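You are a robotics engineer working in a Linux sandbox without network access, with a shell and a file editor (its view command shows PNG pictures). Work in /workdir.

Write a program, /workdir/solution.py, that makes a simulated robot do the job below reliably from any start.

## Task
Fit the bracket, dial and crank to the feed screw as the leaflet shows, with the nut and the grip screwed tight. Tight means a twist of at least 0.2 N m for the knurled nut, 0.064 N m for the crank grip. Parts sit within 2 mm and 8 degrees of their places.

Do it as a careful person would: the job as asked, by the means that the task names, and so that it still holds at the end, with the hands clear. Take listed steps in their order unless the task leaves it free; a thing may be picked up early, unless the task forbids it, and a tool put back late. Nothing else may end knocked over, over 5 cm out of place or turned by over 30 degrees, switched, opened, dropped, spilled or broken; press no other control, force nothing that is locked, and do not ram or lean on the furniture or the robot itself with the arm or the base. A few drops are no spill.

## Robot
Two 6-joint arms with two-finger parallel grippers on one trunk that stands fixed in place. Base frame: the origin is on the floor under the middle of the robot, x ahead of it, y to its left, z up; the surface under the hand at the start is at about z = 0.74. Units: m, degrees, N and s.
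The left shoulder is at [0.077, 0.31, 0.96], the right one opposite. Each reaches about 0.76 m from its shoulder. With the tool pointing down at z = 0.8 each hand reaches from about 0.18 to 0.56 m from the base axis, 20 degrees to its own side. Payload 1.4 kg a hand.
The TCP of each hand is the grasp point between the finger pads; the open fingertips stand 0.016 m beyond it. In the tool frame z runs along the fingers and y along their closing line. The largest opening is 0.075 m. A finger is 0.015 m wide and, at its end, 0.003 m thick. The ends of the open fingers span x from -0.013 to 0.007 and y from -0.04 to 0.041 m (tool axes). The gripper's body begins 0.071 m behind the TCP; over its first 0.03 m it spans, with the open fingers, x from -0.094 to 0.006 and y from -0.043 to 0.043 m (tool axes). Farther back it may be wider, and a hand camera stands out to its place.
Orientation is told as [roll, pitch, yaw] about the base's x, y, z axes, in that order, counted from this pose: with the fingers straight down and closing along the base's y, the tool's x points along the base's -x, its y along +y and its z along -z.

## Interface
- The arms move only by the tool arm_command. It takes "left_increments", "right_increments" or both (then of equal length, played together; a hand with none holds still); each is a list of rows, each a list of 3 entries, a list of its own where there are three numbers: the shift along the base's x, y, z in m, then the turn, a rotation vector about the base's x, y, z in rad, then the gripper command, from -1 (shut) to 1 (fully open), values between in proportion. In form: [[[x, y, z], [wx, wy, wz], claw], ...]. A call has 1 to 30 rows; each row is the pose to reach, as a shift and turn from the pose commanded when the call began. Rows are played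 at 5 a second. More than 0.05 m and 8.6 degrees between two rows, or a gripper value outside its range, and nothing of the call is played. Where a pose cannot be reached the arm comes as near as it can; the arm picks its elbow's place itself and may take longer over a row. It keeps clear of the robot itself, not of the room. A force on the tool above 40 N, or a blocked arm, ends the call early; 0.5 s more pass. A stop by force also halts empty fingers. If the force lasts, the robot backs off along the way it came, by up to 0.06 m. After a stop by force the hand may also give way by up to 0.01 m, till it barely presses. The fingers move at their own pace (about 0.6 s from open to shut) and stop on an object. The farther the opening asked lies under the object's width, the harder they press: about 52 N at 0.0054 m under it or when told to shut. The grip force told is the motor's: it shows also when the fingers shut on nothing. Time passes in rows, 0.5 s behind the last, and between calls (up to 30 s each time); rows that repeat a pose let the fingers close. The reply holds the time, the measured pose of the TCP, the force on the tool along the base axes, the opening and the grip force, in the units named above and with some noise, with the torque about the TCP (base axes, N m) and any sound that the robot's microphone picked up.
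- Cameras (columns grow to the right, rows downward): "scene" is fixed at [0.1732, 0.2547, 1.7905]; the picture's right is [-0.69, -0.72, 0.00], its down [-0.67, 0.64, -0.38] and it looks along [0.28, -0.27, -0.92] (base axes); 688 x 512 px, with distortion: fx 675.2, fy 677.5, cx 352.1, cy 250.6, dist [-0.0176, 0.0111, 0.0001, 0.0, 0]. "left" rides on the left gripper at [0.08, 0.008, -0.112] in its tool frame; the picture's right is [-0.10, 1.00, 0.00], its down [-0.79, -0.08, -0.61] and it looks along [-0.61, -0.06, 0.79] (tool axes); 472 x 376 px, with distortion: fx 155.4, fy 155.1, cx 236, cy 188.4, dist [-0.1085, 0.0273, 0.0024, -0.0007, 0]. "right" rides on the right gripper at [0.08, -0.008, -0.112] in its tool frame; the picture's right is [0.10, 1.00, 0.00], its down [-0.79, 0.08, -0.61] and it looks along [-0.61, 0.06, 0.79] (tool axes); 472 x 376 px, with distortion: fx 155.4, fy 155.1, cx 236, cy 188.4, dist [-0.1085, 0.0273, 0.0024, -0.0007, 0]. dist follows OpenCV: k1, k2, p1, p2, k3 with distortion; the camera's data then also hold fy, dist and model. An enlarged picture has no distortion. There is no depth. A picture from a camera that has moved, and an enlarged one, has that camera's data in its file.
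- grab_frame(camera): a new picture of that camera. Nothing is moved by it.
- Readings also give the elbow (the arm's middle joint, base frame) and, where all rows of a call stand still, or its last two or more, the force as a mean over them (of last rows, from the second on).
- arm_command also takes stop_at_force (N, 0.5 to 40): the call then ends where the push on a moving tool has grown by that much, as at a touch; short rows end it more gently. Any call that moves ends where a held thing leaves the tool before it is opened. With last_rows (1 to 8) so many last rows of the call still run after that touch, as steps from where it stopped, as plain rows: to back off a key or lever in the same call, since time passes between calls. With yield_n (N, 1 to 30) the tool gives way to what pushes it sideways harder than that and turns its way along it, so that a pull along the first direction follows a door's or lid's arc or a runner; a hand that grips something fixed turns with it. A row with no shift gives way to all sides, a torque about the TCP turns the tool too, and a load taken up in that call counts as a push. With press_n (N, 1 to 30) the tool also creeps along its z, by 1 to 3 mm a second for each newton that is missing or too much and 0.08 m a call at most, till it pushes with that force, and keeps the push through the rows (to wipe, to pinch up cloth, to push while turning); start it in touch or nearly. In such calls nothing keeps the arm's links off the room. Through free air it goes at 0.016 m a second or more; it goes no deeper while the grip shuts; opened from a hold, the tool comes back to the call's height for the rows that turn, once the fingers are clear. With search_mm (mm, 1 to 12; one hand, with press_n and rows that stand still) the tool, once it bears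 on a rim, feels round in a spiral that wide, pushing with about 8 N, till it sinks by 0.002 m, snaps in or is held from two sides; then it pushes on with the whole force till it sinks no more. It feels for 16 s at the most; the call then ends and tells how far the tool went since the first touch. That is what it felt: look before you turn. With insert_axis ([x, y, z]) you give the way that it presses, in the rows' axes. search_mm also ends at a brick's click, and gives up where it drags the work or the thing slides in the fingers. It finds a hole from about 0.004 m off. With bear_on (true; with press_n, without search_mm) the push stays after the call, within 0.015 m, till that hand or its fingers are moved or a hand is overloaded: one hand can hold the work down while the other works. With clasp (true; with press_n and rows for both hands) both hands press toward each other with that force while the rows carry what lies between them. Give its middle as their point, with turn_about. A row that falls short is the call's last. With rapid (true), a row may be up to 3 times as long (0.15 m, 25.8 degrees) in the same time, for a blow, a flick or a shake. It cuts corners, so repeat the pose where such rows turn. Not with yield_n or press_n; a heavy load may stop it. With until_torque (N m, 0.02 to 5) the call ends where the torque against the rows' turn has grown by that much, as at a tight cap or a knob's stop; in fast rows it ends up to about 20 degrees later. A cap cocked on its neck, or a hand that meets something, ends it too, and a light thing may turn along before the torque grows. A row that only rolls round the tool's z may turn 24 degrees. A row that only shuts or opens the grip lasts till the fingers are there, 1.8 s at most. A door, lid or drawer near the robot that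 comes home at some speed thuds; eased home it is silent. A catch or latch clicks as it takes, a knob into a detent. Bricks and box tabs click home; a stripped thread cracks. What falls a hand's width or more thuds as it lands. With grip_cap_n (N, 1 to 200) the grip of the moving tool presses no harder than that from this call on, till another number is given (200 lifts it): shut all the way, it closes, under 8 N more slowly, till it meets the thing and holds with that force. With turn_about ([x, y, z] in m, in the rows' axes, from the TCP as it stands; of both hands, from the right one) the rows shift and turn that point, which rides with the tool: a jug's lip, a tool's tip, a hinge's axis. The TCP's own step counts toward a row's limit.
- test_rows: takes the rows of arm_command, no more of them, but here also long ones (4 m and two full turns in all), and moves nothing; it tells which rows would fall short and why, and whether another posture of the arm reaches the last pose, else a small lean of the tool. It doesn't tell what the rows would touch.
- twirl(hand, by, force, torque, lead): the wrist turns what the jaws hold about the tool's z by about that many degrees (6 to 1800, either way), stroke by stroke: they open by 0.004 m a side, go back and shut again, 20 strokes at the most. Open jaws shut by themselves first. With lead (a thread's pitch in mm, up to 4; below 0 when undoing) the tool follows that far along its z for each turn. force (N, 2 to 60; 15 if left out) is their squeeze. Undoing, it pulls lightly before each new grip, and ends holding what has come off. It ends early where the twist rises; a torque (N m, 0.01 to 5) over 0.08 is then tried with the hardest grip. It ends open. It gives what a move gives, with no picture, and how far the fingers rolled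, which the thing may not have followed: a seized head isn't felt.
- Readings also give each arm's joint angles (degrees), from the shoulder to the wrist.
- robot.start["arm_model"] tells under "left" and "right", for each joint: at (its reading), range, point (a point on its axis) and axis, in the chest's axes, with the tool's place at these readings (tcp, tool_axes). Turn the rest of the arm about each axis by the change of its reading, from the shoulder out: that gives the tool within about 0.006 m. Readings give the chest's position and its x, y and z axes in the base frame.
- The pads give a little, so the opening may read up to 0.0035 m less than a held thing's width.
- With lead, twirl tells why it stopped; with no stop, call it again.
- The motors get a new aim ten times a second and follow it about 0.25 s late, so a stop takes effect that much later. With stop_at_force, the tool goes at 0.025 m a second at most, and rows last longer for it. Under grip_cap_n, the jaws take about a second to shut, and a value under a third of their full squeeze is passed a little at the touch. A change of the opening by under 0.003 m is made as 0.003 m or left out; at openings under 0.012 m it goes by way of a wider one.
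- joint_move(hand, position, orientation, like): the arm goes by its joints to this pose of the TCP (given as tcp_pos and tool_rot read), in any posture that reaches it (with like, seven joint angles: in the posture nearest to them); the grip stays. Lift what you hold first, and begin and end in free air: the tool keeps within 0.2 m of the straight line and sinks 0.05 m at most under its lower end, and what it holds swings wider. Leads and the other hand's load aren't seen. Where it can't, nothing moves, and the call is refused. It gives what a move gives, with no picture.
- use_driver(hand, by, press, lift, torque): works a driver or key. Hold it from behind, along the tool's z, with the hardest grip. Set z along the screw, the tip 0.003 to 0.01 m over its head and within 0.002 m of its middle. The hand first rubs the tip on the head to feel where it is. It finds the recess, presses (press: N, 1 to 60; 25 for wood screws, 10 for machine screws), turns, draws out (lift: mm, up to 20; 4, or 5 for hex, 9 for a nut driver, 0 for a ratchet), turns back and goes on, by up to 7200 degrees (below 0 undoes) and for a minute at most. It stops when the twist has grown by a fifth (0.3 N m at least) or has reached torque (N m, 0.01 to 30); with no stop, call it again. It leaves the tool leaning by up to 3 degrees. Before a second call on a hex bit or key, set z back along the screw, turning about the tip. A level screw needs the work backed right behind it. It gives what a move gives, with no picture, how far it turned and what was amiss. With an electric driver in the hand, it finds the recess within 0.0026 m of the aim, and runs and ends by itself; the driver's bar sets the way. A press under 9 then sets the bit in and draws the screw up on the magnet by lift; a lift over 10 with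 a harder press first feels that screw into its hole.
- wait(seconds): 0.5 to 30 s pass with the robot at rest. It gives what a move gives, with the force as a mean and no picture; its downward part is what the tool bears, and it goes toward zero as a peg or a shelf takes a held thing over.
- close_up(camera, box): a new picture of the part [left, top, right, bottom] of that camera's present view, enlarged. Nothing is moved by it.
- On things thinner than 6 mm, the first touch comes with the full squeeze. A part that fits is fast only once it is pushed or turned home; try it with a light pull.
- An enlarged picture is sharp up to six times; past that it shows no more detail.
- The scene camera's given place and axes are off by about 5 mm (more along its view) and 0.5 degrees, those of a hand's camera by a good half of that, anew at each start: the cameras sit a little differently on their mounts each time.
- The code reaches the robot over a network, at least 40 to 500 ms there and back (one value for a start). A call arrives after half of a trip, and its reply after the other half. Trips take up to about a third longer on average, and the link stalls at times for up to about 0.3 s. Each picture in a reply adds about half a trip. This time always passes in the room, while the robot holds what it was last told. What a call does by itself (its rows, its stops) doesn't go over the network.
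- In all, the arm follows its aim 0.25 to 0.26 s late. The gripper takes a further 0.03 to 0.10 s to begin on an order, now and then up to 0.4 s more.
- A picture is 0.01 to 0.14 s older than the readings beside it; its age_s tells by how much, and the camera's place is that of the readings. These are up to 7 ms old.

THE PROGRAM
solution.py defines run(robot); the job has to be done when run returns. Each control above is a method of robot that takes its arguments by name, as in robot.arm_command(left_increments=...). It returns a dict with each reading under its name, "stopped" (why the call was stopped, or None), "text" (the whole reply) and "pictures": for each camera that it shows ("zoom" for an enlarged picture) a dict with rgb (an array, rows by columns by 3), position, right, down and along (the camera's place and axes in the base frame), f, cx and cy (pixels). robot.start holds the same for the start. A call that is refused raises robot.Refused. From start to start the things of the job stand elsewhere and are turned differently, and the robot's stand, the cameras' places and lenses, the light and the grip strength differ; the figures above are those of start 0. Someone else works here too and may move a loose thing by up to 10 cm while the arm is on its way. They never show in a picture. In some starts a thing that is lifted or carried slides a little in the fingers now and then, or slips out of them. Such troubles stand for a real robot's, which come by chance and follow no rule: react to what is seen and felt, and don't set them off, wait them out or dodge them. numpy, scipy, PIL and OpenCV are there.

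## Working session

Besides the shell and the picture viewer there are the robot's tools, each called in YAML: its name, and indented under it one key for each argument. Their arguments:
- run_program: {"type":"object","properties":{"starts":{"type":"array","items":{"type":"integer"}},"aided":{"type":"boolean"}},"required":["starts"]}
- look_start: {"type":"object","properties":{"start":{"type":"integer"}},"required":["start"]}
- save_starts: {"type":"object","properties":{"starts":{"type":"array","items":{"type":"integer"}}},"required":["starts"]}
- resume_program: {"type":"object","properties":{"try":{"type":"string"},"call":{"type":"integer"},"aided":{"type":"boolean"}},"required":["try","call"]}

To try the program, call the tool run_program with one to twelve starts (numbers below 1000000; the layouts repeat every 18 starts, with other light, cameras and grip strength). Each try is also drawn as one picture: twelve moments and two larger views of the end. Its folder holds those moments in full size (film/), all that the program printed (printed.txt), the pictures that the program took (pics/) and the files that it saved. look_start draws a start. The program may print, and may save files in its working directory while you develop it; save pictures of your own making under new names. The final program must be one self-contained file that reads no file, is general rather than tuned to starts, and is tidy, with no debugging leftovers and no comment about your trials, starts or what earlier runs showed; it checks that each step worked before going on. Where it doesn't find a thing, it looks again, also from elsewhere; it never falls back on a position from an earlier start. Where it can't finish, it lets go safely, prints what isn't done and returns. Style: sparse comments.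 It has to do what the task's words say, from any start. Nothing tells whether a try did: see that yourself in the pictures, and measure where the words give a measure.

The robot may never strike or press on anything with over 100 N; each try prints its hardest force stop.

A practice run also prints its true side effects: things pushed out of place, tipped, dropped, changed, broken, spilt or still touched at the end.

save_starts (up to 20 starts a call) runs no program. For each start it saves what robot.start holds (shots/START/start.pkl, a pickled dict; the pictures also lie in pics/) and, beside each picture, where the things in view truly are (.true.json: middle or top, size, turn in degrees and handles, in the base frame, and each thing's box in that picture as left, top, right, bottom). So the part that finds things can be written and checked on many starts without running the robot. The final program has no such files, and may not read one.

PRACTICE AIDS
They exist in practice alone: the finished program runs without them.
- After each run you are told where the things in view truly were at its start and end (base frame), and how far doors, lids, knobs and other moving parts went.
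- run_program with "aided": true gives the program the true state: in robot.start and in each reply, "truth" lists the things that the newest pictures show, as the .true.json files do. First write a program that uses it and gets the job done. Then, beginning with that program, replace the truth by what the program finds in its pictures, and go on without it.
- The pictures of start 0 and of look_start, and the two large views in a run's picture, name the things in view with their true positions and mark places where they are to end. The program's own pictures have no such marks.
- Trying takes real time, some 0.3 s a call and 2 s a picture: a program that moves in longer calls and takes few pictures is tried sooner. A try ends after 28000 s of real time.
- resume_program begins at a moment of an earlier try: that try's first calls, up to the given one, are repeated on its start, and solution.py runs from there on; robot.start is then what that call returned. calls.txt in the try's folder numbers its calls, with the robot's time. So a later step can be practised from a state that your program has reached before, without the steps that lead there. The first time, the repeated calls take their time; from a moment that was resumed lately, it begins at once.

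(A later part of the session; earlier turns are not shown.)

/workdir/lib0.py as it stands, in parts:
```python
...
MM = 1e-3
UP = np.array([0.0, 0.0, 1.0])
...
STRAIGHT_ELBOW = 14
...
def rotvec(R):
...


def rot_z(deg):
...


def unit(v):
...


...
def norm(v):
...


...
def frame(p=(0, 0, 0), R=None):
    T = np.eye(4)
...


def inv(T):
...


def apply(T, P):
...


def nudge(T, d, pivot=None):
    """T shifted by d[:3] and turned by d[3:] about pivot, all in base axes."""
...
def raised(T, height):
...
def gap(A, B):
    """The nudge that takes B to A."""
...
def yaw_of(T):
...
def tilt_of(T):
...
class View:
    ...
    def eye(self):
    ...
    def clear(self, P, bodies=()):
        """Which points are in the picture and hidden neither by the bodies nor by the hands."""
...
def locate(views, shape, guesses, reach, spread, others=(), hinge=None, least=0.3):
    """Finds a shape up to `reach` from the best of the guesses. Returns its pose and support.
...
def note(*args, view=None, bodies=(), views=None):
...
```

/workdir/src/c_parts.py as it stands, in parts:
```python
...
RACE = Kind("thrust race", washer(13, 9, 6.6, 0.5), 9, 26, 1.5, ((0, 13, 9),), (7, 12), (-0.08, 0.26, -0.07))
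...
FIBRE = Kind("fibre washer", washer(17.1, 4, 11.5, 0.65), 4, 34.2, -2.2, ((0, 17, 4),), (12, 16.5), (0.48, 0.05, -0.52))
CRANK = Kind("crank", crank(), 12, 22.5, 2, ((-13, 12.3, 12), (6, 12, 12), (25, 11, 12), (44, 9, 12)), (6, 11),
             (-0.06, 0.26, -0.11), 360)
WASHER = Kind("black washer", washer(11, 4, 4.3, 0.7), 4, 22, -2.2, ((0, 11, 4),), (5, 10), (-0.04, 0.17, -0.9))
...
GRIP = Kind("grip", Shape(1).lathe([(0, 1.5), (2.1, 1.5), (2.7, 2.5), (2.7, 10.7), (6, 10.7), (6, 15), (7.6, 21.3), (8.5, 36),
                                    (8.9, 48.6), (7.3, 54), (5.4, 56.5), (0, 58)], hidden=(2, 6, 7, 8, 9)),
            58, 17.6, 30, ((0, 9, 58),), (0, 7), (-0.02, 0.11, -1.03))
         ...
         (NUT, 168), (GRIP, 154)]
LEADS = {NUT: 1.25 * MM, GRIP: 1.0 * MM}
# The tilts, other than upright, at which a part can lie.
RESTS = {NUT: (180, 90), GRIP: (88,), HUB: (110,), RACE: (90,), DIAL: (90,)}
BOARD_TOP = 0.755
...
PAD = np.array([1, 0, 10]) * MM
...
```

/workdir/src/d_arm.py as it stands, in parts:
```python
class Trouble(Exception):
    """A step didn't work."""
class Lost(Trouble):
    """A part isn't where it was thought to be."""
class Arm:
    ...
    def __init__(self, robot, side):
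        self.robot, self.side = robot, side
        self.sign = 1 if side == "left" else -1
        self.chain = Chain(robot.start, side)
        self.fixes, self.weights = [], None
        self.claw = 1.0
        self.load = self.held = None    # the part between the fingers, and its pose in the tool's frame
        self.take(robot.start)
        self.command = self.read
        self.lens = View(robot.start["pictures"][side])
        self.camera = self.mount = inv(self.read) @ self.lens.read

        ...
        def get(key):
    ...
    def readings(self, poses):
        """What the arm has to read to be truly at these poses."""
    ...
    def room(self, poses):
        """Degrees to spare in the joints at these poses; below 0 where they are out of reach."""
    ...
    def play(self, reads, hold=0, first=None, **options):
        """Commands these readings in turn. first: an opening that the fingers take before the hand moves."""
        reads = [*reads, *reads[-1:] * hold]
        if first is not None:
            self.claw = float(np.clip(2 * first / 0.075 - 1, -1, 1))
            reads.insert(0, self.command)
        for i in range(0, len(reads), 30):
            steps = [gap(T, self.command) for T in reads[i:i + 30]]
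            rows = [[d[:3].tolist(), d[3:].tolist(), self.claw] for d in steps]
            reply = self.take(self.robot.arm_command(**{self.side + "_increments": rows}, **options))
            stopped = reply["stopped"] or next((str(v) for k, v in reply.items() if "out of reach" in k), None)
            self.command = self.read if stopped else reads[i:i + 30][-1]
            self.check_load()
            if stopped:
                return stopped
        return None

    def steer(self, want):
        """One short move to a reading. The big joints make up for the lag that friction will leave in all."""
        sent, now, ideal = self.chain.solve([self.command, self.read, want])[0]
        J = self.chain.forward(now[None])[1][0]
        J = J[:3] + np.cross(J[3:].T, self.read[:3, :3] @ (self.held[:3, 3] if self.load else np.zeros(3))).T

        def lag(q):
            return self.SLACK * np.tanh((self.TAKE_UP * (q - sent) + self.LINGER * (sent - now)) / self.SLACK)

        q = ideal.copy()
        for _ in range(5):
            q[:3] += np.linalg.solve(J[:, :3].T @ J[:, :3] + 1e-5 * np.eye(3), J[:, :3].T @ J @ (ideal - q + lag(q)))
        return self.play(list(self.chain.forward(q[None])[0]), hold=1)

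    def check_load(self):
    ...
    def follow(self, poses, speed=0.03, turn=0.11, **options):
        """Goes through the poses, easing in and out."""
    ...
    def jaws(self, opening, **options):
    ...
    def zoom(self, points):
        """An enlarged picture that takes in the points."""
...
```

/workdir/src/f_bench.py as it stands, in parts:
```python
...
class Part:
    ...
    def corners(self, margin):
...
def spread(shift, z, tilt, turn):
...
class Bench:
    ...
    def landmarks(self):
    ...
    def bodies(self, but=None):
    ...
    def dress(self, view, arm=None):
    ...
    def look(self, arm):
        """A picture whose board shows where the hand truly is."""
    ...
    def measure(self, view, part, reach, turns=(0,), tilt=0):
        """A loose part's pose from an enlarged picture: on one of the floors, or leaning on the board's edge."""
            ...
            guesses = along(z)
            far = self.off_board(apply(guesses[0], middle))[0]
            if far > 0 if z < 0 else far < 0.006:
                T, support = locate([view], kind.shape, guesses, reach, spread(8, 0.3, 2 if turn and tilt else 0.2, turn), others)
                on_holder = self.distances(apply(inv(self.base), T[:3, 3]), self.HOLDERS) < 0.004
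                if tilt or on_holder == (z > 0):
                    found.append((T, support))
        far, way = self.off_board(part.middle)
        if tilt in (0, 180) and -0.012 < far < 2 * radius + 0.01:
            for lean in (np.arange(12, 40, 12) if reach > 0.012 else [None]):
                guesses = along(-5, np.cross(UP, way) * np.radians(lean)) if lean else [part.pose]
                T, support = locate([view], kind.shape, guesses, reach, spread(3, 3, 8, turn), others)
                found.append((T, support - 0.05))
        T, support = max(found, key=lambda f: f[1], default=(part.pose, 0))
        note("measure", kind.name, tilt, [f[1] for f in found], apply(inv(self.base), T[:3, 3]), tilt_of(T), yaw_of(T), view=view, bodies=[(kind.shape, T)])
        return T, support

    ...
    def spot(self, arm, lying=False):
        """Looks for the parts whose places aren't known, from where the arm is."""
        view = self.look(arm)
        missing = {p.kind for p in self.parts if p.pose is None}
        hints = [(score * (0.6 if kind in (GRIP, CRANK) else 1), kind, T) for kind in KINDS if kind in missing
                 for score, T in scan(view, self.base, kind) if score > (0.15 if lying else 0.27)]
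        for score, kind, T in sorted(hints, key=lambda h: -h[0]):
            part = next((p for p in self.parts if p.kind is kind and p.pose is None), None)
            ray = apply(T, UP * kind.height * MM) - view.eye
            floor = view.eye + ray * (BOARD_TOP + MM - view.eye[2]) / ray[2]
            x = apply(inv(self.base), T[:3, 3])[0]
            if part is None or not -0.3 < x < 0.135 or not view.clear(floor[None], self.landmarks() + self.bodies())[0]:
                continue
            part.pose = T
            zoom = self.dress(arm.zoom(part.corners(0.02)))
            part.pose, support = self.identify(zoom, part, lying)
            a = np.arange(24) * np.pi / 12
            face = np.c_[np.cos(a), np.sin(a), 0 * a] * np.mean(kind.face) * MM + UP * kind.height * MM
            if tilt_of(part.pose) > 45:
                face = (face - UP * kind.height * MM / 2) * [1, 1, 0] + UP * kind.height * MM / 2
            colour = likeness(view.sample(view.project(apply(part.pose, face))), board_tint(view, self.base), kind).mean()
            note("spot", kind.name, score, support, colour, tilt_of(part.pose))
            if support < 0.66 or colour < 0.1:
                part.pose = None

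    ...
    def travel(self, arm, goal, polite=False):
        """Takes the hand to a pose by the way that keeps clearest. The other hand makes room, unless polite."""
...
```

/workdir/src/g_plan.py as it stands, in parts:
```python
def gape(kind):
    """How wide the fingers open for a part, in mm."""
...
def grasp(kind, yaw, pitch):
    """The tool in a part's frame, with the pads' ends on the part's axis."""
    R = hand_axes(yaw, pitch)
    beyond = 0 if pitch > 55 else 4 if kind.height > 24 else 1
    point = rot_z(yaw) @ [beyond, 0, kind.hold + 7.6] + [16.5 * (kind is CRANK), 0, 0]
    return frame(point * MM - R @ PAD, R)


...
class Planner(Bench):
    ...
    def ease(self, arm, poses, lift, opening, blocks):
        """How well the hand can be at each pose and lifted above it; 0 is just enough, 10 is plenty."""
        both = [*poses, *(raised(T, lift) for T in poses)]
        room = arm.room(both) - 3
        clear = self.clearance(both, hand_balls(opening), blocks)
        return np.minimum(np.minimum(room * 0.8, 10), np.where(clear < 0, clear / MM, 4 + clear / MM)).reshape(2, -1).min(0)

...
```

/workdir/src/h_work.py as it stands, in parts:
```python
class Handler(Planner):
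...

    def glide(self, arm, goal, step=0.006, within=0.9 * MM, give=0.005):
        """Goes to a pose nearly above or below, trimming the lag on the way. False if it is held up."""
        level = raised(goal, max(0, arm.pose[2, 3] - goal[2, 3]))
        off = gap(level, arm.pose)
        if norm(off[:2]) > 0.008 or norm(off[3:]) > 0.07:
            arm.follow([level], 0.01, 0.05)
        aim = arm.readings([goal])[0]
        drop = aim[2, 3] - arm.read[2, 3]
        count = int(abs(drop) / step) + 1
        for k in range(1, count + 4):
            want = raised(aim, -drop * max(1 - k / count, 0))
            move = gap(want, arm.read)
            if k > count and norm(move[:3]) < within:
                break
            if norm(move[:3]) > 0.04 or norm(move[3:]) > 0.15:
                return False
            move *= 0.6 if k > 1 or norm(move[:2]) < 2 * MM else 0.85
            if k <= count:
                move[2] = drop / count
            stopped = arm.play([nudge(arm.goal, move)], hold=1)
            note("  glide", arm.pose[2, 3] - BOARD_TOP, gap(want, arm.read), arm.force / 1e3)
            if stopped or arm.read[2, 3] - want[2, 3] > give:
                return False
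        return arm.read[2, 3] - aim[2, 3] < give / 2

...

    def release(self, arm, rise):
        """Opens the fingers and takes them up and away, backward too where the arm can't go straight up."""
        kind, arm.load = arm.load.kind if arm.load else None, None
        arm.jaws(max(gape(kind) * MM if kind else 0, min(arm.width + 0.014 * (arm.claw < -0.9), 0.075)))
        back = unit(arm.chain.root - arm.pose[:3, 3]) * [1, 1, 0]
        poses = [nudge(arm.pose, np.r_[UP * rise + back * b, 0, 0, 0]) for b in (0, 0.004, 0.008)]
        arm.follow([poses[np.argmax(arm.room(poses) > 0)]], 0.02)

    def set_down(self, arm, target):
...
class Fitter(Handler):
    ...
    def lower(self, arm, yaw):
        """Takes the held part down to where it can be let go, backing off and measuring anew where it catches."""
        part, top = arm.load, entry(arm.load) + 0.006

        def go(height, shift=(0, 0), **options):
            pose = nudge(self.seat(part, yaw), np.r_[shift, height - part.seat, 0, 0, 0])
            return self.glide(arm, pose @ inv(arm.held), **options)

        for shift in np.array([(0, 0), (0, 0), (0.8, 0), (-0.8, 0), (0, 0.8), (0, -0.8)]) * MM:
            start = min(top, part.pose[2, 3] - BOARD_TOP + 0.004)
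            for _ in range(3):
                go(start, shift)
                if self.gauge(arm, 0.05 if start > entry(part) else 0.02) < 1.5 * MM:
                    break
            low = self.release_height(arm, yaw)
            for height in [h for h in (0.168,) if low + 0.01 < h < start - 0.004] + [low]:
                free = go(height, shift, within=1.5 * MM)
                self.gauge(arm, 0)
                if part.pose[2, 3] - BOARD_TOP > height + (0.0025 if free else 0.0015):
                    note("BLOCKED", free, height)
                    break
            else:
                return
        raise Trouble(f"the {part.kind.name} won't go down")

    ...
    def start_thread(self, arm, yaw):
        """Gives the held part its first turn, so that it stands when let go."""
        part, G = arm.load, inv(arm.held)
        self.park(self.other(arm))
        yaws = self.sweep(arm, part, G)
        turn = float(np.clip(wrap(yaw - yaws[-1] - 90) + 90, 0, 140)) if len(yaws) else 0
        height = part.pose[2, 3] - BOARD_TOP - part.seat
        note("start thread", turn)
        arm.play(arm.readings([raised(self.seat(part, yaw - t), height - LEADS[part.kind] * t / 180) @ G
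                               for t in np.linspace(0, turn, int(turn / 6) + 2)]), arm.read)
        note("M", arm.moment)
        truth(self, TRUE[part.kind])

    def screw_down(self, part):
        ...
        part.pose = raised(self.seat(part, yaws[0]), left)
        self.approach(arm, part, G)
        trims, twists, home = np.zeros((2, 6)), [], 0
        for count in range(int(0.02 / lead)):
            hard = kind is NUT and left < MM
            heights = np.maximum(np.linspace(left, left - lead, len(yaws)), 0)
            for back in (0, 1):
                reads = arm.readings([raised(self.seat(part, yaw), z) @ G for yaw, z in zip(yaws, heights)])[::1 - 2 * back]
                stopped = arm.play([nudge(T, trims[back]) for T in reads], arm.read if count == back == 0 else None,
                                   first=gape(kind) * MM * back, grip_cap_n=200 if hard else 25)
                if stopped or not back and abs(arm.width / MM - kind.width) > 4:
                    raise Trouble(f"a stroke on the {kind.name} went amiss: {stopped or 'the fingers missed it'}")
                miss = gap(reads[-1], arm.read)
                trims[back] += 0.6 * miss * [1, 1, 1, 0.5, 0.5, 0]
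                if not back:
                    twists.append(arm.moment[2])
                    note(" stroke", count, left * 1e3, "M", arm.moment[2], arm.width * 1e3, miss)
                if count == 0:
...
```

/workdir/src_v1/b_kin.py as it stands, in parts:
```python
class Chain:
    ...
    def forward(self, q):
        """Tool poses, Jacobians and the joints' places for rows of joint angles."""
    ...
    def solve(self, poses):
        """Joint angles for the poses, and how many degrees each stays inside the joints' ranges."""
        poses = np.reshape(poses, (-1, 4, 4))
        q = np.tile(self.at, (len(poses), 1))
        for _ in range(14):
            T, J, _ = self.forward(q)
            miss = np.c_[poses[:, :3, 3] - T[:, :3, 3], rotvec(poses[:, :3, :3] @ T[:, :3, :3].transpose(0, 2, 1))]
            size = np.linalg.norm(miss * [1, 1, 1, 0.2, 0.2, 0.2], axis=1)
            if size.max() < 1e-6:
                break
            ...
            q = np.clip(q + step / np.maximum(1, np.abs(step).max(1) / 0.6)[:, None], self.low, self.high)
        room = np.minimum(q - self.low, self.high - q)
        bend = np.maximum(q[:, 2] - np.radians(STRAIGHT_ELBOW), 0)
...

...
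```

```bash
cd /workdir && cat src/a_geom.py src/e_scan.py
```

```text
from dataclasses import dataclass
from functools import cached_property, lru_cache
from itertools import product

import cv2
import numpy as np
from scipy.linalg import block_diag
from scipy.spatial import ConvexHull
from scipy.spatial.distance import cdist
from scipy.spatial.transform import Rotation

MM = 1e-3
UP = np.array([0.0, 0.0, 1.0])
TOOL_DOWN = np.diag([-1.0, 1.0, -1.0])
STRAIGHT_ELBOW = 14


def rot(vec):
    return Rotation.from_rotvec(vec).as_matrix()


def rotvec(R):
    return Rotation.from_matrix(R).as_rotvec()


def rot_z(deg):
    return rot(UP * np.radians(deg))


def unit(v):
    return v / np.maximum(np.linalg.norm(v, axis=-1, keepdims=True), 1e-12)


def square(M):
    u, _, vt = np.linalg.svd(M)
    return u @ vt


def norm(v):
    return float(np.linalg.norm(v))


def wrap(deg, period=360.0):
    return (deg + period / 2) % period - period / 2


def frame(p=(0, 0, 0), R=None):
    T = np.eye(4)
    T[:3, 3] = p
    if R is not None:
        T[:3, :3] = R
    return T


def inv(T):
    return frame(-T[:3, :3].T @ T[:3, 3], T[:3, :3].T)


def apply(T, P):
    return np.asarray(P, float) @ T[:3, :3].T + T[:3, 3]


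def nudge(T, d, pivot=None):
    """T shifted by d[:3] and turned by d[3:] about pivot, all in base axes."""
    pivot = T[:3, 3] if pivot is None else pivot
    R = rot(d[3:])
    return frame(pivot + R @ (T[:3, 3] - pivot) + d[:3], R @ T[:3, :3])


def raised(T, height):
    return frame(T[:3, 3] + UP * height, T[:3, :3])


def gap(A, B):
    """The nudge that takes B to A."""
    return np.r_[A[:3, 3] - B[:3, 3], rotvec(A[:3, :3] @ B[:3, :3].T)]


def yaw_of(T):
    return np.degrees(np.arctan2(T[1, 0] - T[0, 1], T[0, 0] + T[1, 1]))


def bearing(v):
    return np.degrees(np.arctan2(v[1], v[0]))


def heading_of(tool):
    return wrap(bearing(tool[:3, 1]) - 90)


def tilt_of(T):
    return np.degrees(np.arccos(np.clip(T[2, 2], -1, 1)))


def hand_axes(yaw, pitch):
    """Fingers leaning `pitch` degrees from straight down toward the heading `yaw`."""
    return rot_z(yaw) @ rot([0, -np.radians(pitch), 0]) @ TOOL_DOWN


class Shape:
    """A solid as sampled edges, round outlines and convex blocks. Given in mm, kept in m."""

    def __init__(self, step=1.5):
        self.step = step
        self.edges = np.zeros((0, 4, 3))    # point, tangent and the normals of both faces
        self.sharp = np.zeros(0, bool)
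        self.cones = np.zeros((0, 6))       # axis x and y, radius, height, normal's r and z
        self.blocks = []

    def _add(self, P, T, N1, N2, sharp):
        rows = np.stack(np.broadcast_arrays(P * MM, T, N1, N2), 1)
        self.edges = np.concatenate([self.edges, rows])
        self.sharp = np.r_[self.sharp, np.full(len(rows), sharp)]

    def line(self, a, b, n1, n2, sharp=True):
        a, b = np.array(a, float), np.array(b, float)
        n = max(1, round(norm(b - a) / self.step))
        s = (np.arange(n)[:, None] + 0.5) / n
        self._add(a + s * (b - a), unit(b - a), np.array(n1, float), np.array(n2, float), sharp)
        return self

    def block(self, points):
        points = np.asarray(points, float) * MM
        planes = np.unique(ConvexHull(points).equations.round(7), axis=0)
        mid = (points.max(0) + points.min(0)) / 2
        self.blocks.append((planes, mid, np.linalg.norm(points - mid, axis=1).max()))
        return self

    def lathe(self, profile, at=(0, 0), hidden=(), solid=True):
        """profile: (r, z) going out along the bottom, up the outside and in along the top."""
        prof = np.array(profile, float)
        d = unit(np.diff(prof, axis=0))
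        normals = np.c_[d[:, 1], -d[:, 0]]
        for i in range(1, len(prof) - 1):
            r, z = prof[i]
            if i in hidden:
                continue
            n = max(12, round(2 * np.pi * r / self.step))
            a = (np.arange(n) + 0.5) * 2 * np.pi / n
            out = np.c_[np.cos(a), np.sin(a), 0 * a]
            n1, n2 = (out * m[0] + UP * m[1] for m in normals[i - 1:i + 1])
            self._add(out * r + [*at, z], np.cross(UP, out), n1, n2, normals[i - 1] @ normals[i] < 0.9)
        ring = np.arange(16) * np.pi / 8
        for a, b, m in zip(prof[:-1], prof[1:], normals):
            if m[0] > 0.5:
                n = max(1, round(norm(b - a) / self.step))
                rz = a + (np.arange(n)[:, None] + 0.5) / n * (b - a)
                rows = np.c_[np.tile(at, (n, 1)) * MM, rz * MM, np.tile(m, (n, 1))]
                self.cones = np.concatenate([self.cones, rows])
                if solid and b[1] - a[1] > 1.2:
                    self.block([(at[0] + r * np.cos(t), at[1] + r * np.sin(t), z) for r, z in (a, b) for t in ring])
        return self

    def prism(self, outline, z0, z1, hole=False, foot=True):
        """outline: counter-clockwise. A hole gives its upper rim alone."""
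        pts = np.array(outline, float)
        d = unit(np.roll(pts, -1, 0) - pts)
        side = np.c_[d[:, 1], -d[:, 0], np.zeros(len(d))] * (-1 if hole else 1)
        for i, (a, b) in enumerate(zip(pts, np.roll(pts, -1, 0))):
            self.line([*a, z1], [*b, z1], side[i], UP)
            if not hole:
                self.line([*a, z0], [*a, z1], side[i - 1], side[i], side[i - 1] @ side[i] < 0.5)
                if foot:
                    self.line([*a, z0], [*b, z0], side[i], -UP)
        return self if hole else self.block([(*p, z) for p in pts for z in (z0, z1)])

    def box(self, x0, x1, y0, y1, z0, z1, **kw):
        return self.prism([(x0, y0), (x1, y0), (x1, y1), (x0, y1)], z0, z1, **kw)

    def contour(self, eye):
        """Points and tangents of the edges that face the eye, and which of them are outline."""
        P, T, N1, N2 = self.edges.transpose(1, 0, 2)
        f1, f2 = (((eye - P) * N).sum(1) > 0 for N in (N1, N2))
        keep = (f1 != f2) | (f1 & self.sharp)
        P, T, rim = [P[keep]], [T[keep]], [(f1 != f2)[keep]]
        x, y, r, z, nr, nz = self.cones.T
        c = (nr * r + nz * (z - eye[2])) / (nr * np.hypot(eye[0] - x, eye[1] - y) + 1e-9)
        ok = np.abs(c) < 1
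        for s in (1, -1):
            a = np.arctan2(eye[1] - y, eye[0] - x) + s * np.arccos(np.clip(c, -1, 1))
            P.append(np.c_[x + r * np.cos(a), y + r * np.sin(a), z][ok])
            T.append(np.c_[-nz * np.cos(a), -nz * np.sin(a), nr][ok])
            rim.append(np.ones(ok.sum(), bool))
        return np.concatenate(P), np.concatenate(T), np.concatenate(rim)

    def hides(self, eye, P, slack=0.25 * MM):
        """Which points lie behind this solid, seen from the eye."""
        out = np.zeros(len(P), bool)
        ray = P - eye
        way = unit(ray)
        for planes, mid, radius in self.blocks:
            near = np.flatnonzero(~out & (np.linalg.norm(np.cross(way, mid - eye), axis=1) < radius))
            if not len(near):
                continue
            start = planes[:, :3] @ eye + planes[:, 3] + slack
            rate = ray[near] @ planes[:, :3].T
            t = -start / np.where(np.abs(rate) < 1e-12, 1e-12, rate)
            enter = np.where(rate < 0, t, 0).max(1)
            leave = np.where(rate >= 0, t, 1).min(1)
            out[near] = enter < np.minimum(leave, 1)
        return out


def edge_field(img, blur):
    """Edge direction as a doubled angle; its length saturates with the contrast."""
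    img = np.sqrt(img + 20) * 22
    gx, gy = (cv2.Sobel(img, cv2.CV_32F, *d) / 8 for d in ((1, 0), (0, 1)))
    xx, yy, xy = (gx * gx).sum(2), (gy * gy).sum(2), (gx * gy).sum(2)
    return cv2.GaussianBlur(np.dstack([xx - yy, 2 * xy]) / (xx + yy + 50)[..., None], (0, 0), blur)


def stencil(uv, n):
    """Edge points drawn for matching against an edge field, and the pixel of its corner."""
    corner = np.floor(uv.min(0)).astype(int)
    x, y = (uv - corner).astype(int).T
    out = np.zeros((y.max() + 1, x.max() + 1, 2), np.float32)
    np.add.at(out, (y, x), np.c_[n[:, 0] ** 2 - n[:, 1] ** 2, 2 * n[:, 0] * n[:, 1]] / len(uv))
    return out, corner


def correlate(field, mask, corner, low, high):
    """The match of a stencil for all shifts from low to high (x, y)."""
    (x0, y0), (x1, y1) = corner + low, corner + high + mask.shape[1::-1]
    crop = cv2.warpAffine(field, np.float32([[1, 0, -x0], [0, 1, -y0]]), (int(x1 - x0), int(y1 - y0)),
                          flags=cv2.INTER_NEAREST)
    return cv2.matchTemplate(crop, mask, cv2.TM_CCORR)


class View:
    """A picture with the pose T (right, down, along) of its camera."""

    def __init__(self, pic):
        self.rgb = np.asarray(pic["rgb"])
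        self.img = cv2.GaussianBlur(self.rgb.astype(np.float32), (0, 0), 0.8)
        self.read = frame(pic["position"], square(np.c_[pic["right"], pic["down"], pic["along"]]))
        self.T = self.read.copy()
        self.f = np.array([pic["f"], pic.get("fy", pic["f"])])
        self.c = np.array([pic["cx"], pic["cy"]])
        self.dist = np.array(pic.get("dist", np.zeros(5)), float)
        self.size = np.array(self.rgb.shape[1::-1])
        self.covers = []

    @cached_property
    def field(self):
        return edge_field(self.img, 1.2)

    @property
    def eye(self):
        return self.T[:3, 3]

    def project(self, P):
        C = (np.asarray(P, float) - self.eye) @ self.T[:3, :3]
        depth = np.maximum(C[..., 2], 1e-3)
        x, y = C[..., 0] / depth, C[..., 1] / depth
        k1, k2, p1, p2, k3 = self.dist
        r2 = x * x + y * y
        g = 1 + r2 * (k1 + r2 * (k2 + r2 * k3))
        xy = np.stack([x * g + 2 * p1 * x * y + p2 * (r2 + 2 * x * x),
                       y * g + p1 * (r2 + 2 * y * y) + 2 * p2 * x * y], -1)
        return np.clip(xy * self.f + self.c, -1e5, 1e5)

    def inside(self, uv, margin=3):
        return ((uv > margin) & (uv < self.size - 1 - margin)).all(-1)

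    def sample(self, uv):
        uv = np.asarray(uv, np.float32) - 0.5
        flat = uv.reshape(-1, 2)
        pad = -len(flat) % 512
        grid = np.r_[flat, np.zeros((pad, 2), np.float32)].reshape(-1, 512, 2)
        got = cv2.remap(self.img, grid, None, cv2.INTER_LINEAR, borderMode=cv2.BORDER_REPLICATE)
        return got.reshape(-1, 3)[:len(flat)].reshape(*uv.shape[:-1], 3)

    def clear(self, P, bodies=()):
        """Which points are in the picture and hidden neither by the bodies nor by the hands."""
        ok = self.inside(self.project(P))
        for shape, T in [*bodies, *self.covers]:
            back = inv(T)
            idx = np.flatnonzero(ok)
            ok[idx] = ~shape.hides(apply(back, self.eye), apply(back, P[idx]))
        return ok

    def contour(self, shape, T, bodies=()):
        P, tangent, rim = shape.contour(apply(inv(T), self.eye))
        P, tangent = apply(T, P), tangent @ T[:3, :3].T
        ok = self.clear(P, [(shape, T), *(b for b in bodies if b[0] is not shape or b[1] is not T)])
        return P[ok], tangent[ok], rim[ok]

    def normals(self, P, tangent):
        uv = self.project(P)
        t = unit(self.project(P + tangent * 1e-4) - uv)
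        return uv, np.c_[-t[:, 1], t[:, 0]]

    def slopes(self, uv, n, reach, along=1.0):
        """Edge strength at whole steps from -reach to reach along the normals."""
        steps = np.arange(-reach - 1, reach + 2)[None, :, None]
        t = np.c_[n[:, 1], -n[:, 0]][:, None] * along
        line = uv[:, None] + steps * n[:, None]
        prof = (self.sample(line - t) + self.sample(line) + self.sample(line + t)) / 3
        level = np.sqrt((prof[:, 2:] + prof[:, :-2]).mean(2) / 256 + 0.1)
        return np.linalg.norm(prof[:, 2:] - prof[:, :-2], axis=2) / (2 * level)

    def offsets(self, uv, n, sigma, along=1.0):
        """Distance along each normal to the likeliest edge, and how far to trust it."""
        reach = int(np.ceil(2.5 * sigma.max())) + 1
        g = self.slopes(uv, n, reach, along)
        steps = np.arange(-reach + 1, reach)
        a, b, c = g[:, :-2], g[:, 1:-1], g[:, 2:]
        place = steps + 0.5 * (a - c) / np.minimum(a - 2 * b + c, -1e-6)
        worth = np.where((b >= a) & (b > c), b * b / (b * b + 64) * np.exp(-0.5 * (place / sigma[:, None]) ** 2), 0)
        best = worth.argmax(1)
        rows = np.arange(len(uv))
        top = worth[rows, best]
        strength = b[rows, best]
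        trust = np.where(top > 0, strength ** 2 / (strength ** 2 + 64), 0) * top / (worth.sum(1) + 1e-9)
        return np.where(top > 0, place[rows, best], 0), trust

    def jacobian(self, P, n, pivot):
        """Pixels along n for each unit of a nudge of the points about pivot."""
        uv = self.project(P)
        G = np.stack([((self.project(P + e) - uv) * n).sum(1) / 1e-5 for e in np.eye(3) * 1e-5], 1)
        return np.c_[G, np.cross(P - pivot, G)]


def fit(views, bodies, pivot, spread, others=(), rounds=8, search=None, floor=1.0, worth=np.inf):
    """The rigid move that lays the bodies' edges on those of the pictures.

    spread: how far it may be off (shift in m, turn in rad, or a covariance); search: how far to look;
    worth: how many independent points a picture counts for at most.
    Returns the move, its covariance and the share of the contour that found an edge."""
    def cov(s):
        return np.array(s) if np.ndim(s) == 2 else np.diag(np.square(s) + 1e-14)
    stiff, wide = np.linalg.inv(cov(spread)), cov(spread if search is None else search)
    d, H, support = np.zeros(6), stiff, 0.0
    for k in range(rounds):
        move = nudge(np.eye(4), d, pivot)
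        placed = [(shape, move @ T) for shape, T in bodies]
        if k % 3 == 0:
            seen = [[np.concatenate(a) for a in zip(*(v.contour(*b, [*placed, *others]) for b in placed))]
                    for v in views]
            since = inv(move)
        shrink = max(0.0, 1 - k / max(rounds - 3, 1)) ** 2
        rows = []
        for v, (P, tangent, _) in zip(views, seen):
            if len(P) < 3:
                continue
            P, tangent = apply(move @ since, P), tangent @ (move @ since)[:3, :3].T
            uv, n = v.normals(P, tangent)
            J = v.jacobian(P, n, pivot + d[:3])
            sigma = np.minimum(np.sqrt(((J @ wide) * J).sum(1)) * shrink + floor, 25)
            rows.append((J, *v.offsets(uv, n, sigma), sigma, np.full(len(P), min(1, worth / len(P)))))
        if not rows:
            break
        J, off, trust, sigma, share = (np.concatenate(a) for a in zip(*rows))
        step = np.zeros(6)
        for scale in (1.0, 0.7, 0.5, 0.5):
            w = share * trust / (1 + ((off - J @ step) / (sigma * scale)) ** 2) ** 2 / sigma ** 2
            H = (J.T * w) @ J + stiff
            step = np.linalg.solve(H, (J.T * w) @ off - stiff @ d)
        support = float(np.mean((np.abs(off - J @ step) < floor) & (trust > 0.15)))
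        d = np.r_[d[:3] + step[:3], rotvec(rot(step[3:]) @ rot(d[3:]))]
    return nudge(np.eye(4), d, pivot), np.linalg.inv(H), support


def locate(views, shape, guesses, reach, spread, others=(), hinge=None, least=0.3):
    """Finds a shape up to `reach` from the best of the guesses. Returns its pose and support.

    hinge: a turn, as a rotation vector, that it may have made beyond the spread;
    least: the share of its contour that has to be in sight for full support."""
    best = -np.inf, guesses[0]
    for guess in guesses:
        rows, shifts, total = [], [], 0.0
        for v in views:
            P, tangent, _ = v.contour(shape, guess, others)
            if len(P) < 12:
                continue
            mid = P.mean(0)
            r = int(min(reach * v.f[0] / norm(mid - v.eye), 150)) + 1
            score = correlate(v.field, *stencil(*v.normals(P, tangent)), -r, r)
            far = np.square(np.arange(-r, r + 1) / r)
            score *= 1 - 0.15 * (far[:, None] + far)
            total += score.max()
            shifts += list(np.array(np.unravel_index(score.argmax(), score.shape))[::-1] - r)
            rows += list(v.jacobian(np.array([mid, mid]), np.eye(2), mid)[:, :3])
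        if rows and total > best[0]:
            A = np.array(rows) * spread[:3]
            shift = np.linalg.solve(A.T @ A + np.eye(3), A.T @ shifts) * spread[:3]
            best = total, nudge(guess, np.r_[shift, 0, 0, 0])
    T = best[1]
    search = np.minimum(spread, [0.5 * MM] * 3 + [0.15] * 3)
    cov = np.diag(np.square(spread) + 1e-14)
    if hinge is not None:
        cov[3:, 3:] += np.outer(hinge, hinge)
        search[3:] = np.maximum(search[3:], np.minimum(np.abs(hinge), 0.15))
    move, _, support = fit(views, [(shape, T)], T[:3, 3], cov, others, 9, search, 1.3, 40)
    T = move @ T
    shown = max(len(v.contour(shape, T, others)[0]) / len(shape.contour(apply(inv(T), v.eye))[0]) for v in views)
    return T, support * min(1, shown / least)


def seek(view, bodies, pivot, cov, others=(), count=3):
    """A random search for moves, within cov, that bring the bodies near the picture's edges."""
    P, tangent, _ = (np.concatenate(a) for a in zip(*(view.contour(*b, [*bodies, *others]) for b in bodies)))
    if len(P) < 20:
        return
    every = len(P) // 250 + 1
    P, tangent = P[::every], tangent[::every]
    uv, n = view.normals(P, tangent)
    J = np.stack([view.jacobian(P, np.tile(e, (len(P), 1)), pivot) for e in np.eye(2)], 1) @ np.linalg.cholesky(cov)
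    wanted = np.c_[n[:, 0] ** 2 - n[:, 1] ** 2, 2 * n[:, 0] * n[:, 1]]
    size = np.sqrt(np.median((J ** 2).sum((1, 2))))
    fields = [cv2.GaussianBlur(view.field, (0, 0), size * k + 0.3) for k in (0.15, 0.08, 0.03)]
    rng = np.random.default_rng(0)

    def score(samples, field):
        x, y = np.clip(uv[..., None] + J @ samples.T, 0, view.size[:, None] - 1).astype(int).transpose(1, 0, 2)
        return np.einsum("psk,pk->s", field[y, x], wanted) * np.exp(-0.01 * (samples ** 2).sum(1))

    first = rng.normal(size=(4000, 6)) * 1.2
    merit = score(first, fields[0])
    for _ in range(count):
        best = first[merit.argmax()]
        merit[np.linalg.norm(np.einsum("pik,sk->spi", J[::10], first - best), axis=2).mean(1) < 0.5 * size] = -np.inf
        for field, spread in zip([fields[0], fields[1], fields[1], fields[2]], (0.5, 0.35, 0.2, 0.1)):
            near = best + rng.normal(size=(300, 6)) * spread
            best = near[np.argsort(score(near, field))[-5:]].mean(0)
        yield nudge(np.eye(4), np.linalg.cholesky(cov) @ best, pivot)


def tints(rgb):
    r, g, b = np.moveaxis(np.log(rgb + 8), -1, 0)
    return np.stack([r - g, b - g, g], -1)


def likeness(rgb, tint, kind):
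    return np.exp(-0.5 * (((tints(rgb) - tint - kind.colour) / [0.1, 0.12, 0.3]) ** 2).sum(-1))


def flatten(view, base, xs, ys, z):
    """The picture laid on a level grid of the frame `base`, and where it shows that plane."""
    P = apply(base, np.stack(np.broadcast_arrays(xs[None], ys[:, None], z), -1))
    coarse = P[::4, ::4]
    seen = view.clear(coarse.reshape(-1, 3)).reshape(coarse.shape[:2])
    seen = cv2.resize(seen.astype(np.float32), P.shape[1::-1])
    return view.sample(view.project(P)), seen


def board_tint(view, base):
    img, seen = flatten(view, base, np.arange(-0.17, 0.1, 0.005), np.arange(-0.35, 0.35, 0.005), 0)
    return np.median(tints(img[seen > 0.9]), axis=0) if (seen > 0.9).sum() > 50 else None


def peaks(score, count, apart):
    score = score.copy()
    for _ in range(count):
        y, x = np.unravel_index(score.argmax(), score.shape)
        yield score[y, x], x, y
        cv2.circle(score, (int(x), int(y)), int(apart), -9.0, -1)


def scan(view, base, kind, count=4, step=1.25 * MM):
    """The likeliest places for a part on and round the board, as (score, pose)."""
    x0, y0, _ = apply(inv(base), view.eye)
    xs, ys = np.arange(x0 - 0.12, x0 + 0.42, step), np.arange(y0 - 0.3, y0 + 0.3, step)
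    top = (kind.height + 3) * MM
    img, seen = flatten(view, base, xs, ys, top)
    tint = board_tint(view, base)
    if tint is None:
        return []
    alike = likeness(img, tint, kind).astype(np.float32) * seen
    span = np.hypot(*np.mgrid[-20:21, -20:21]) * step / MM
    face = ((span >= kind.face[0]) & (span <= kind.face[1])).astype(np.float32)
    colour = cv2.filter2D(alike, -1, face / face.sum())
    field = edge_field(img, 0.7) * seen[..., None]
    P, tangent, _ = kind.shape.contour(UP)
    upper = P[:, 2] > (kind.height - (7 if kind is GRIP else 1.2)) * MM
    turns = np.arange(0, 360, 6) if kind is CRANK else [0]
    edges = np.array([correlate(field, *stencil(P[upper] @ rot_z(turn)[:2].T / step + 0.5,
                                                np.cross(tangent[upper], UP) @ rot_z(turn)[:2].T),
                                np.zeros(2, int), np.array([len(xs), len(ys)]) - 1) for turn in turns])
    score = (edges.max(0) + 0.1) * (colour + 0.15)
    return [(s, base @ frame([xs[x], ys[y], 3 * MM], rot_z(turns[edges[:, y, x].argmax()])))
            for s, x, y in peaks(score, count, 15 * MM / step)]


def guess_board(views, step=0.008):
    """Where a board-sized patch of light wood stands out most."""
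    xs, ys = np.arange(0, 1.0, step), np.arange(-0.8, 0.8, step)
    total = 0
    for view in views:
        img, seen = flatten(view, np.eye(4), xs, ys, BOARD_TOP)
        red, blue, light = np.moveaxis(tints(img), -1, 0)
        wood = np.clip(light - 4.4, 0, 0.8) * (red - blue > 0.22) * (red > 0)
        total = total + (wood - 0.3) * seen
    grid = np.stack(np.meshgrid(*[np.arange(-60, 61) * step] * 2), -1)
    found = []
    for yaw in range(-30, 31, 5):
        x, y = np.moveaxis(grid @ rot_z(yaw)[:2, :2], -1, 0)
        out = np.maximum(np.abs(x + 0.035) - 0.14, np.abs(y) - 0.36)
        score = cv2.filter2D(total, -1, (out < 0) * 2.0 - (out < 0.04), borderType=cv2.BORDER_CONSTANT)
        best, i, j = next(peaks(score, 1, 1))
        found.append((best, frame([xs[i], ys[j], BOARD_TOP], rot_z(yaw))))
    return max(found, key=lambda f: f[0])[1]
```

```bash
cd /workdir && python3 - <<'EOF'
import re
def sub(path, old, new, count=1):
    s = open(path).read()
    assert s.count(old) >= 1, (path, old)
    open(path, "w").write(s.replace(old, new, count))

# arm
sub("src/d_arm.py", """        self.command = self.read
        self.lens""", """        self.command, self.bias = self.read, np.zeros(6)
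        self.lens""")
sub("src/d_arm.py", '''        """One short move to a reading. The big joints make up for the lag that friction will leave in all."""
        sent, now, ideal = self.chain.solve([self.command, self.read, want])[0]''',
'''        """One short move to a reading. The big joints make up for the lag that friction will leave in all."""
        sent, now, ideal = self.chain.solve([self.command, self.read, nudge(want, self.bias)])[0]''')
sub("src/d_arm.py", '''        return self.play(list(self.chain.forward(q[None])[0]), hold=1)
''', '''        stopped = self.play(list(self.chain.forward(q[None])[0]), hold=1)
        self.bias[:3] += np.clip(0.3 * gap(want, self.read)[:3], -0.6 * MM, 0.6 * MM)
        return stopped
''')
sub("src/d_arm.py", '''            self.command = self.read if stopped else reads[i:i + 30][-1]
''', '''            self.command = reads[i:i + 30][-1]
            if stopped or hold > 1 and i + 30 >= len(reads) and norm(gap(self.command, self.read)[:3]) > 0.009:
                self.command = self.read
''')
sub("src/d_arm.py", '''    @property
    def opening(self):''', '''    def above(self, pose, rise):
        """A pose raised, and drawn toward the shoulder where the arm can't reach straight up."""
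        back = unit((self.chain.root - pose[:3, 3]) * [1, 1, 0])
        poses = [nudge(pose, np.r_[(UP + back * b) * rise, 0, 0, 0]) for b in (0, 0.1, 0.2, 0.35)]
        return poses[np.argmax(np.minimum(self.room(poses), 0.5))]

    @property
    def opening(self):''')

s = open("src/h_work.py").read()
a, b = s.index("    def glide("), s.index("    def release(")
s = s[:a] + '''    def glide(self, arm, goal, step=0.005, within=1.2 * MM):
        """Goes to a pose nearly above or below, trimming the lag on the way. False if it is held up."""
        level = raised(goal, max(0, arm.pose[2, 3] - goal[2, 3]))
        off = gap(level, arm.pose)
        if norm(off[:2]) > 0.008 or norm(off[3:]) > 0.07:
            arm.follow([level], 0.01, 0.05)
        aim = arm.readings([goal])[0]
        drop = aim[2, 3] - arm.read[2, 3]
        count = int(abs(drop) / step) + 1
        for k in range(1, count + 4):
            want = raised(aim, -drop * max(1 - k / count, 0))
            move = gap(want, arm.read)
            if k > count and norm(move[:3]) < within:
                break
            if norm(move[:3]) > 0.03 or norm(move[3:]) > 0.12:
                return False
            stopped = arm.steer(want)
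            note("  glide", arm.pose[2, 3] - BOARD_TOP, gap(want, arm.read), arm.bias[:3], arm.force / 1e3)
            if stopped or drop < 0 and arm.read[2, 3] - want[2, 3] > 0.0035:
                return False
        return arm.read[2, 3] - aim[2, 3] < 0.002

    def in_sight(self, arm, tool, part, pose):
        """The share of a part at that pose that no other thing hides from a hand's camera."""
        arm.lens.T = tool @ arm.mount
        return arm.lens.clear(apply(pose, part.kind.shape.edges[::3, 0]), self.landmarks() + self.bodies(part)).mean()

    def find_held(self, arm, part, views, loose, pivots, others):
        """Updates how a part sits between the fingers; it may have slid or pivoted there."""
        pose, axis = arm.pose @ arm.held, arm.pose[:3, 1]
        T, support = locate(views, part.kind.shape, [pose], 0.006, spread(loose, loose, 0.2, 0.2), others, axis * pivots)
        if support < 0.6 and pivots > 0.03:
            guesses = [nudge(pose, np.r_[0, 0, 0, axis * a], apply(arm.pose, PAD)) for a in np.arange(-0.6, 0.7, 0.15)]
            wide = locate(views, part.kind.shape, guesses, 0.012, spread(4, 4, 0.5, 0.5), others, axis * 0.1)
            if wide[1] > support + 0.08:
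                T, support = wide
        note("held", support, gap(T, pose), "at", apply(inv(self.base), T[:3, 3]), tilt_of(T), views=views, bodies=[(part.kind.shape, T), *others])
        if support > 0.48:
            part.pose, arm.held = T, inv(arm.pose) @ T
        return support > 0.48

    def in_hand(self, arm, part, pivots=0.05):
        part.pose = arm.pose @ arm.held
        view = self.dress(arm.zoom(part.corners(0.008)), arm)
        return self.find_held(arm, part, [view], 2, pivots, self.landmarks() + self.bodies(part))

    def approach(self, arm, part, G):
        """Brings the open fingers round a part."""
        kind, threaded = part.kind, self.threaded(part)
        arm.jaws(gape(kind) * MM)
        hovers = [arm.above(part.pose @ G, rise) for rise in (0.035, 0.06, 0.08)]
        shown = [min(self.in_sight(arm, T, part, part.pose), 0.8) for T in hovers]
        self.travel(arm, hovers[0 if threaded else np.argmax(shown)])
        self.look(arm)
        if not threaded:
            tilt = min((0, *RESTS.get(kind, ())), key=lambda t: abs(t - tilt_of(part.pose)))
            pose, support = self.measure(self.dress(arm.zoom(part.corners(0.015)), arm), part, 0.012, tilt=tilt)
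            if support < 0.55:
                raise Lost(f"the {kind.name} isn't where it was")
            if not kind.period:
                pose = pose @ frame(R=rot_z(yaw_of(inv(pose) @ part.pose)))
            moved, part.pose = gap(pose, part.pose), pose
            note("moved", moved, shown)
            if norm(moved[:3]) > 0.015 or norm(moved[3:]) > 0.25:
                raise Trouble(f"the {kind.name} lies otherwise than it seemed")
        if gap(arm.pose, part.pose @ G)[2] > 0.045:
            arm.follow([raised(part.pose @ G, 0.025)], 0.01, 0.05)
        for _ in range(2):
            free = self.glide(arm, part.pose @ G, 0.008)
            arm.held = inv(arm.pose) @ part.pose
            hidden = not threaded and self.in_sight(arm, arm.pose, part, part.pose) < 0.5
            if not (hidden or self.in_hand(arm, part, 0.02)) or not free and gap(arm.pose, part.pose @ G)[2] > 0.004:
                raise Lost(f"the fingers didn't get round the {kind.name}")
            if norm(gap(part.pose @ G, arm.pose)[:3] * [1, 1, 2]) < 2.5 * MM:
                break

    def take(self, arm, part, G):
        self.approach(arm, part, G)
        threaded = self.threaded(part)
        arm.jaws(0, grip_cap_n=25)
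        arm.load, arm.held = part, inv(arm.pose) @ part.pose
        note("width", arm.width * 1e3, self.robot.last[arm.side + "_grasp_force"])
        arm.check_load()
        if not threaded:
            lifts = [arm.above(arm.pose, rise) for rise in (0.035, 0.06, 0.08)]
            shown = [min(self.in_sight(arm, T, part, T @ arm.held), 0.8) for T in lifts]
            arm.follow([raised(arm.pose, 0.02), lifts[np.argmax(shown)]], 0.01)
            if not self.in_hand(arm, part):
                raise Trouble(f"the {part.kind.name} sits oddly in the fingers")
        note("grasp miss", gap(arm.held, inv(G)))

''' + s[b:]
open("src/h_work.py", "w").write(s)
sub("src/h_work.py", '''        back = unit(arm.chain.root - arm.pose[:3, 3]) * [1, 1, 0]
        poses = [nudge(arm.pose, np.r_[UP * rise + back * b, 0, 0, 0]) for b in (0, 0.004, 0.008)]
        arm.follow([poses[np.argmax(arm.room(poses) > 0)]], 0.02)
''', '''        arm.follow([arm.above(arm.pose, rise)], 0.02)
''')
sub("src/h_work.py", '''        """Opens the fingers and takes them up and away, backward too where the arm can't go straight up."""
''', '')
sub("src/h_work.py", "part.pose[2, 3] - BOARD_TOP + 0.004)", "part.pose[2, 3] - BOARD_TOP + 0.011 * (tries > 0))")
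sub("src/h_work.py", "        for shift in np.array([(0, 0), (0, 0), (0.8, 0), (-0.8, 0), (0, 0.8), (0, -0.8)]) * MM:",
 "        for tries, shift in enumerate(np.array([(0, 0), (0, 0), (0.8, 0), (-0.8, 0), (0, 0.8), (0, -0.8)]) * MM):")
sub("src/h_work.py", "(0.168,)", "(0.171,)")
sub("src/h_work.py", "int(turn / 6) + 2)]), arm.read)", "int(turn / 6) + 2)]))")
sub("src/h_work.py", '''for T in reads], arm.read if count == back == 0 else None,
                                   first=gape(kind) * MM * back, grip_cap_n''', '''for T in reads], first=gape(kind) * MM * back,
                                   grip_cap_n''')

# survey
sub("src/f_bench.py", "if tilt in (0, 180) and -0.012 < far < 2 * radius + 0.01:", "if tilt in (0, 180) and -0.012 < far < 2 * radius + 0.01 and way[0] < 0.5:")
sub("src/f_bench.py", '''            if support < 0.66 or colour < 0.1:
''', '''            astray = kind in RACKED and (tilt_of(part.pose) > 5 or part.pose[2, 3] < BOARD_TOP + 0.003)
            if support < 0.66 or colour < 0.1 or astray and not lying:
''')
sub("src/c_parts.py", "LEADS = {", "RACKED = {RACE, FIBRE, CRANK, WASHER, GRIP}\nLEADS = {")
sub("src/g_plan.py", "16.5 * (kind is CRANK)", "22 * (kind is CRANK)")
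sub("src/g_plan.py", "room = arm.room(both) - 3", "room = arm.room(both) - np.repeat([3, 0.5], len(poses))")

s = open("src/b_kin.py").read()
a, b = s.index("        q = np.tile(self.at"), s.index("        room = np.minimum(q - self.low")
s = s[:a] + '''        q, size, todo = np.tile(self.at, (len(poses), 1)), np.zeros(len(poses)), np.arange(len(poses))
        low = np.maximum(self.low, [-9, -9, np.radians(STRAIGHT_ELBOW + 3), -9, -9, -9])
        for _ in range(20):
            T, J, _ = self.forward(q[todo])
            goal = poses[todo]
            miss = np.c_[goal[:, :3, 3] - T[:, :3, 3], rotvec(goal[:, :3, :3] @ T[:, :3, :3].transpose(0, 2, 1))]
            size[todo] = np.linalg.norm(miss * [1, 1, 1, 0.2, 0.2, 0.2], axis=1)
            Jt = J.transpose(0, 2, 1)
            step = (Jt @ np.linalg.solve(J @ Jt + 1e-6 * np.eye(6), miss[..., None]))[..., 0]
            q[todo] = np.clip(q[todo] + step / np.maximum(1, np.abs(step).max(1) / 0.4)[:, None], low, self.high)
            todo = todo[size[todo] > 1e-6]
            if not len(todo):
                break
''' + s[b:]
open("src/b_kin.py", "w").write(s)
EOF
sh build.sh e0.py; cat t22.py; cat t10.py; cat t14.py
```

```text
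from t14 import *
b=S('027_start46','p6_0');p=b.parts[6];arm=b.arms[1];p.pose=b.base@frame([0,-.149,.007],rot_z(-90))
for x in (16.5,25):
  for pitch in (15,20,25,30,35,40,45):
    G=nudge(grasp(CRANK,180,pitch),np.r_[(x-16.5)*MM,0,0,0,0,0]);poses=[raised(p.pose@G,h) for h in (0,.02,.04,.06)]
    print(x,pitch,arm.room(poses),b.clearance(poses,hand_balls(36),b.obstacles([p]))*1e3,np.degrees(arm.chain.solve(arm.readings(poses[:1]))[0]))
from dev import *
from t8 import names
import time
SS={}
for ks,v in {(0,4):(.48,-.085),(1,):(.48,.115),(2,6,7,13):(.53,-.035),(3,11):(.53,-.085),(5,):(.58,.015),(8,17):(.48,.015),(9,):(.53,.115),(10,):(.58,-.085),(12,):(.48,-.035),(14,):(.48,.065),(15,):(.53,.015),(16,):(.53,.065)}.items():
    for k in ks: SS[k]=v
class Rb: pass
def bench(s,cls=Planner):
    rb=Rb();rb.start=pickle.load(open(f'shots/{s}/start.pkl','rb'));b=cls(rb);tr={}
    for f in glob.glob('shots/*/pics/*.true.json'):
        if int(f.split('/')[1])%18==s%18:
            for t in json.load(open(f))['things']: tr[t['name'],round(t['centre'][1],2)]=t
    tr=list(tr.values());
    b.base=frame([*SS[s%18],.755])
    hold={RACE:[(-.115,.11,.007),(-.115,.17,.007)],FIBRE:[(-.115,-.11,.007)],WASHER:[(-.115,-.175,.007)],CRANK:[(0,-.1485,.007)],GRIP:[(0,-.27,.004)]}
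    for p in b.parts:
        if p.kind in hold: p.pose=b.base@frame(hold[p.kind].pop(0),rot_z(-90));continue
        ts=[t for t in tr if names.get(t['name']) is p.kind]
        if not ts: print('no',p.kind.name);continue
        t=ts[0];R=rot([0,-np.radians(t['tilt']),0])@rot_z(t['yaw']);p.pose=frame(t['centre'],R)@frame([0,0,-p.kind.height/2e3])
    return b
def txt(pl,pose):
    hd=lambda T:np.degrees(np.arctan2(T[1,1],T[0,1]))-90
    return f"{pl.arm.side[0]}{pl.merit:.0f} p{np.degrees(np.arccos(-pl.grasp[2,2])):.0f} {wrap(hd(pose@pl.grasp)):.0f}>{wrap(hd(pl.target@pl.grasp)):.0f}"
if __name__=='__main__':
  for s in map(int,sys.argv[1:]) if sys.argv[1:] else range(18):
    b=bench(s);t0=time.time();out=[]
    for p in b.parts:
        if p.pose is None: continue
        if p.kind is NUT and s%18 in(1,10): p.pose=resting(NUT,np.r_[p.middle[:2],.74],0,180)
        pl=b.plan(p,p.pose);o=p.kind.name[:2].upper()+' '
        if not pl or pl.merit<1:
            f=b.plan_ferry(p)
            if f: o+='{'+txt(f,p.pose)+'}';p.pose=f.target;pl=b.plan(p,p.pose)
        if pl and p.kind is CRANK and abs(yaw_of(pl.target)+90)>5:
            o+='['+txt(pl,p.pose)+']';p.pose=raised(pl.target,.012);pl=b.plan(p,p.pose)
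        if pl and p.kind in LEADS:
            sw=b.sweep(pl.arm,p,pl.grasp);a,G,ys=b.plan_strokes(p);o+=f'(first {wrap(yaw_of(pl.target)-sw[-1]-90)+90:.0f}; {a.side[0]}{tilt_of(G@frame(R=TOOL_DOWN)):.0f} {ys[0]:.0f}..{ys[-1]:.0f}) '
        out.append(o+(txt(pl,p.pose) if pl else 'NONE'));p.pose=b.seat(p,-90);p.fitted=True
    print(s,'|'.join(out),f'{time.time()-t0:.0f}s',flush=True)
from dev import *
import lib0
def S(run,name): return lib0.restore(None,f'runs/{run}/state_{name}.pkl')
def views(run,name,n=2):
    b=S(run,name);call=pickle.load(open(f'runs/{run}/state_{name}.pkl','rb'))
    t=open(f'runs/{run}/state_{name}.pkl','rb');ts=os.path.getmtime(t.name)
    out=[]
    for f in sorted(glob.glob(f'runs/{run}/pics/*zoom.png')):
        v=load(f)
        for a in b.arms:
            if norm(gap(v.read,a.read@a.camera))<2e-4: out.append((a,b.dress(v,a),f))
    return b,out
if __name__=='__main__':
  ims=[]
  for run,name in (('017_start18','hover7'),('017_start18','nuthover'),('015_start18','hover0')):
    b,vs=views(run,name);a,v,f=[x for x in vs if x[0] is b.plan_now.arm][-1]
    T,s=locate([v],SCREW,[b.base],.005,spread(1.5,1.5,.01,.01),b.bodies(),least=.03);print(f,s,gap(T,b.base)*1e3)
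    im=draw(v,[(SCREW,T)],4,occl=[(SCREW,T)]+b.bodies());x,y=(v.project(apply(T,[0,0,.176]))*4).astype(int)
    im=np.pad(im,((400,400),(400,400),(0,0)));ims.append(im[y+400-350:y+400+350,x+400-200:x+400+200][::-1,::-1])
  Image.fromarray(np.hstack(ims)).save('/tmp/m.png')
```

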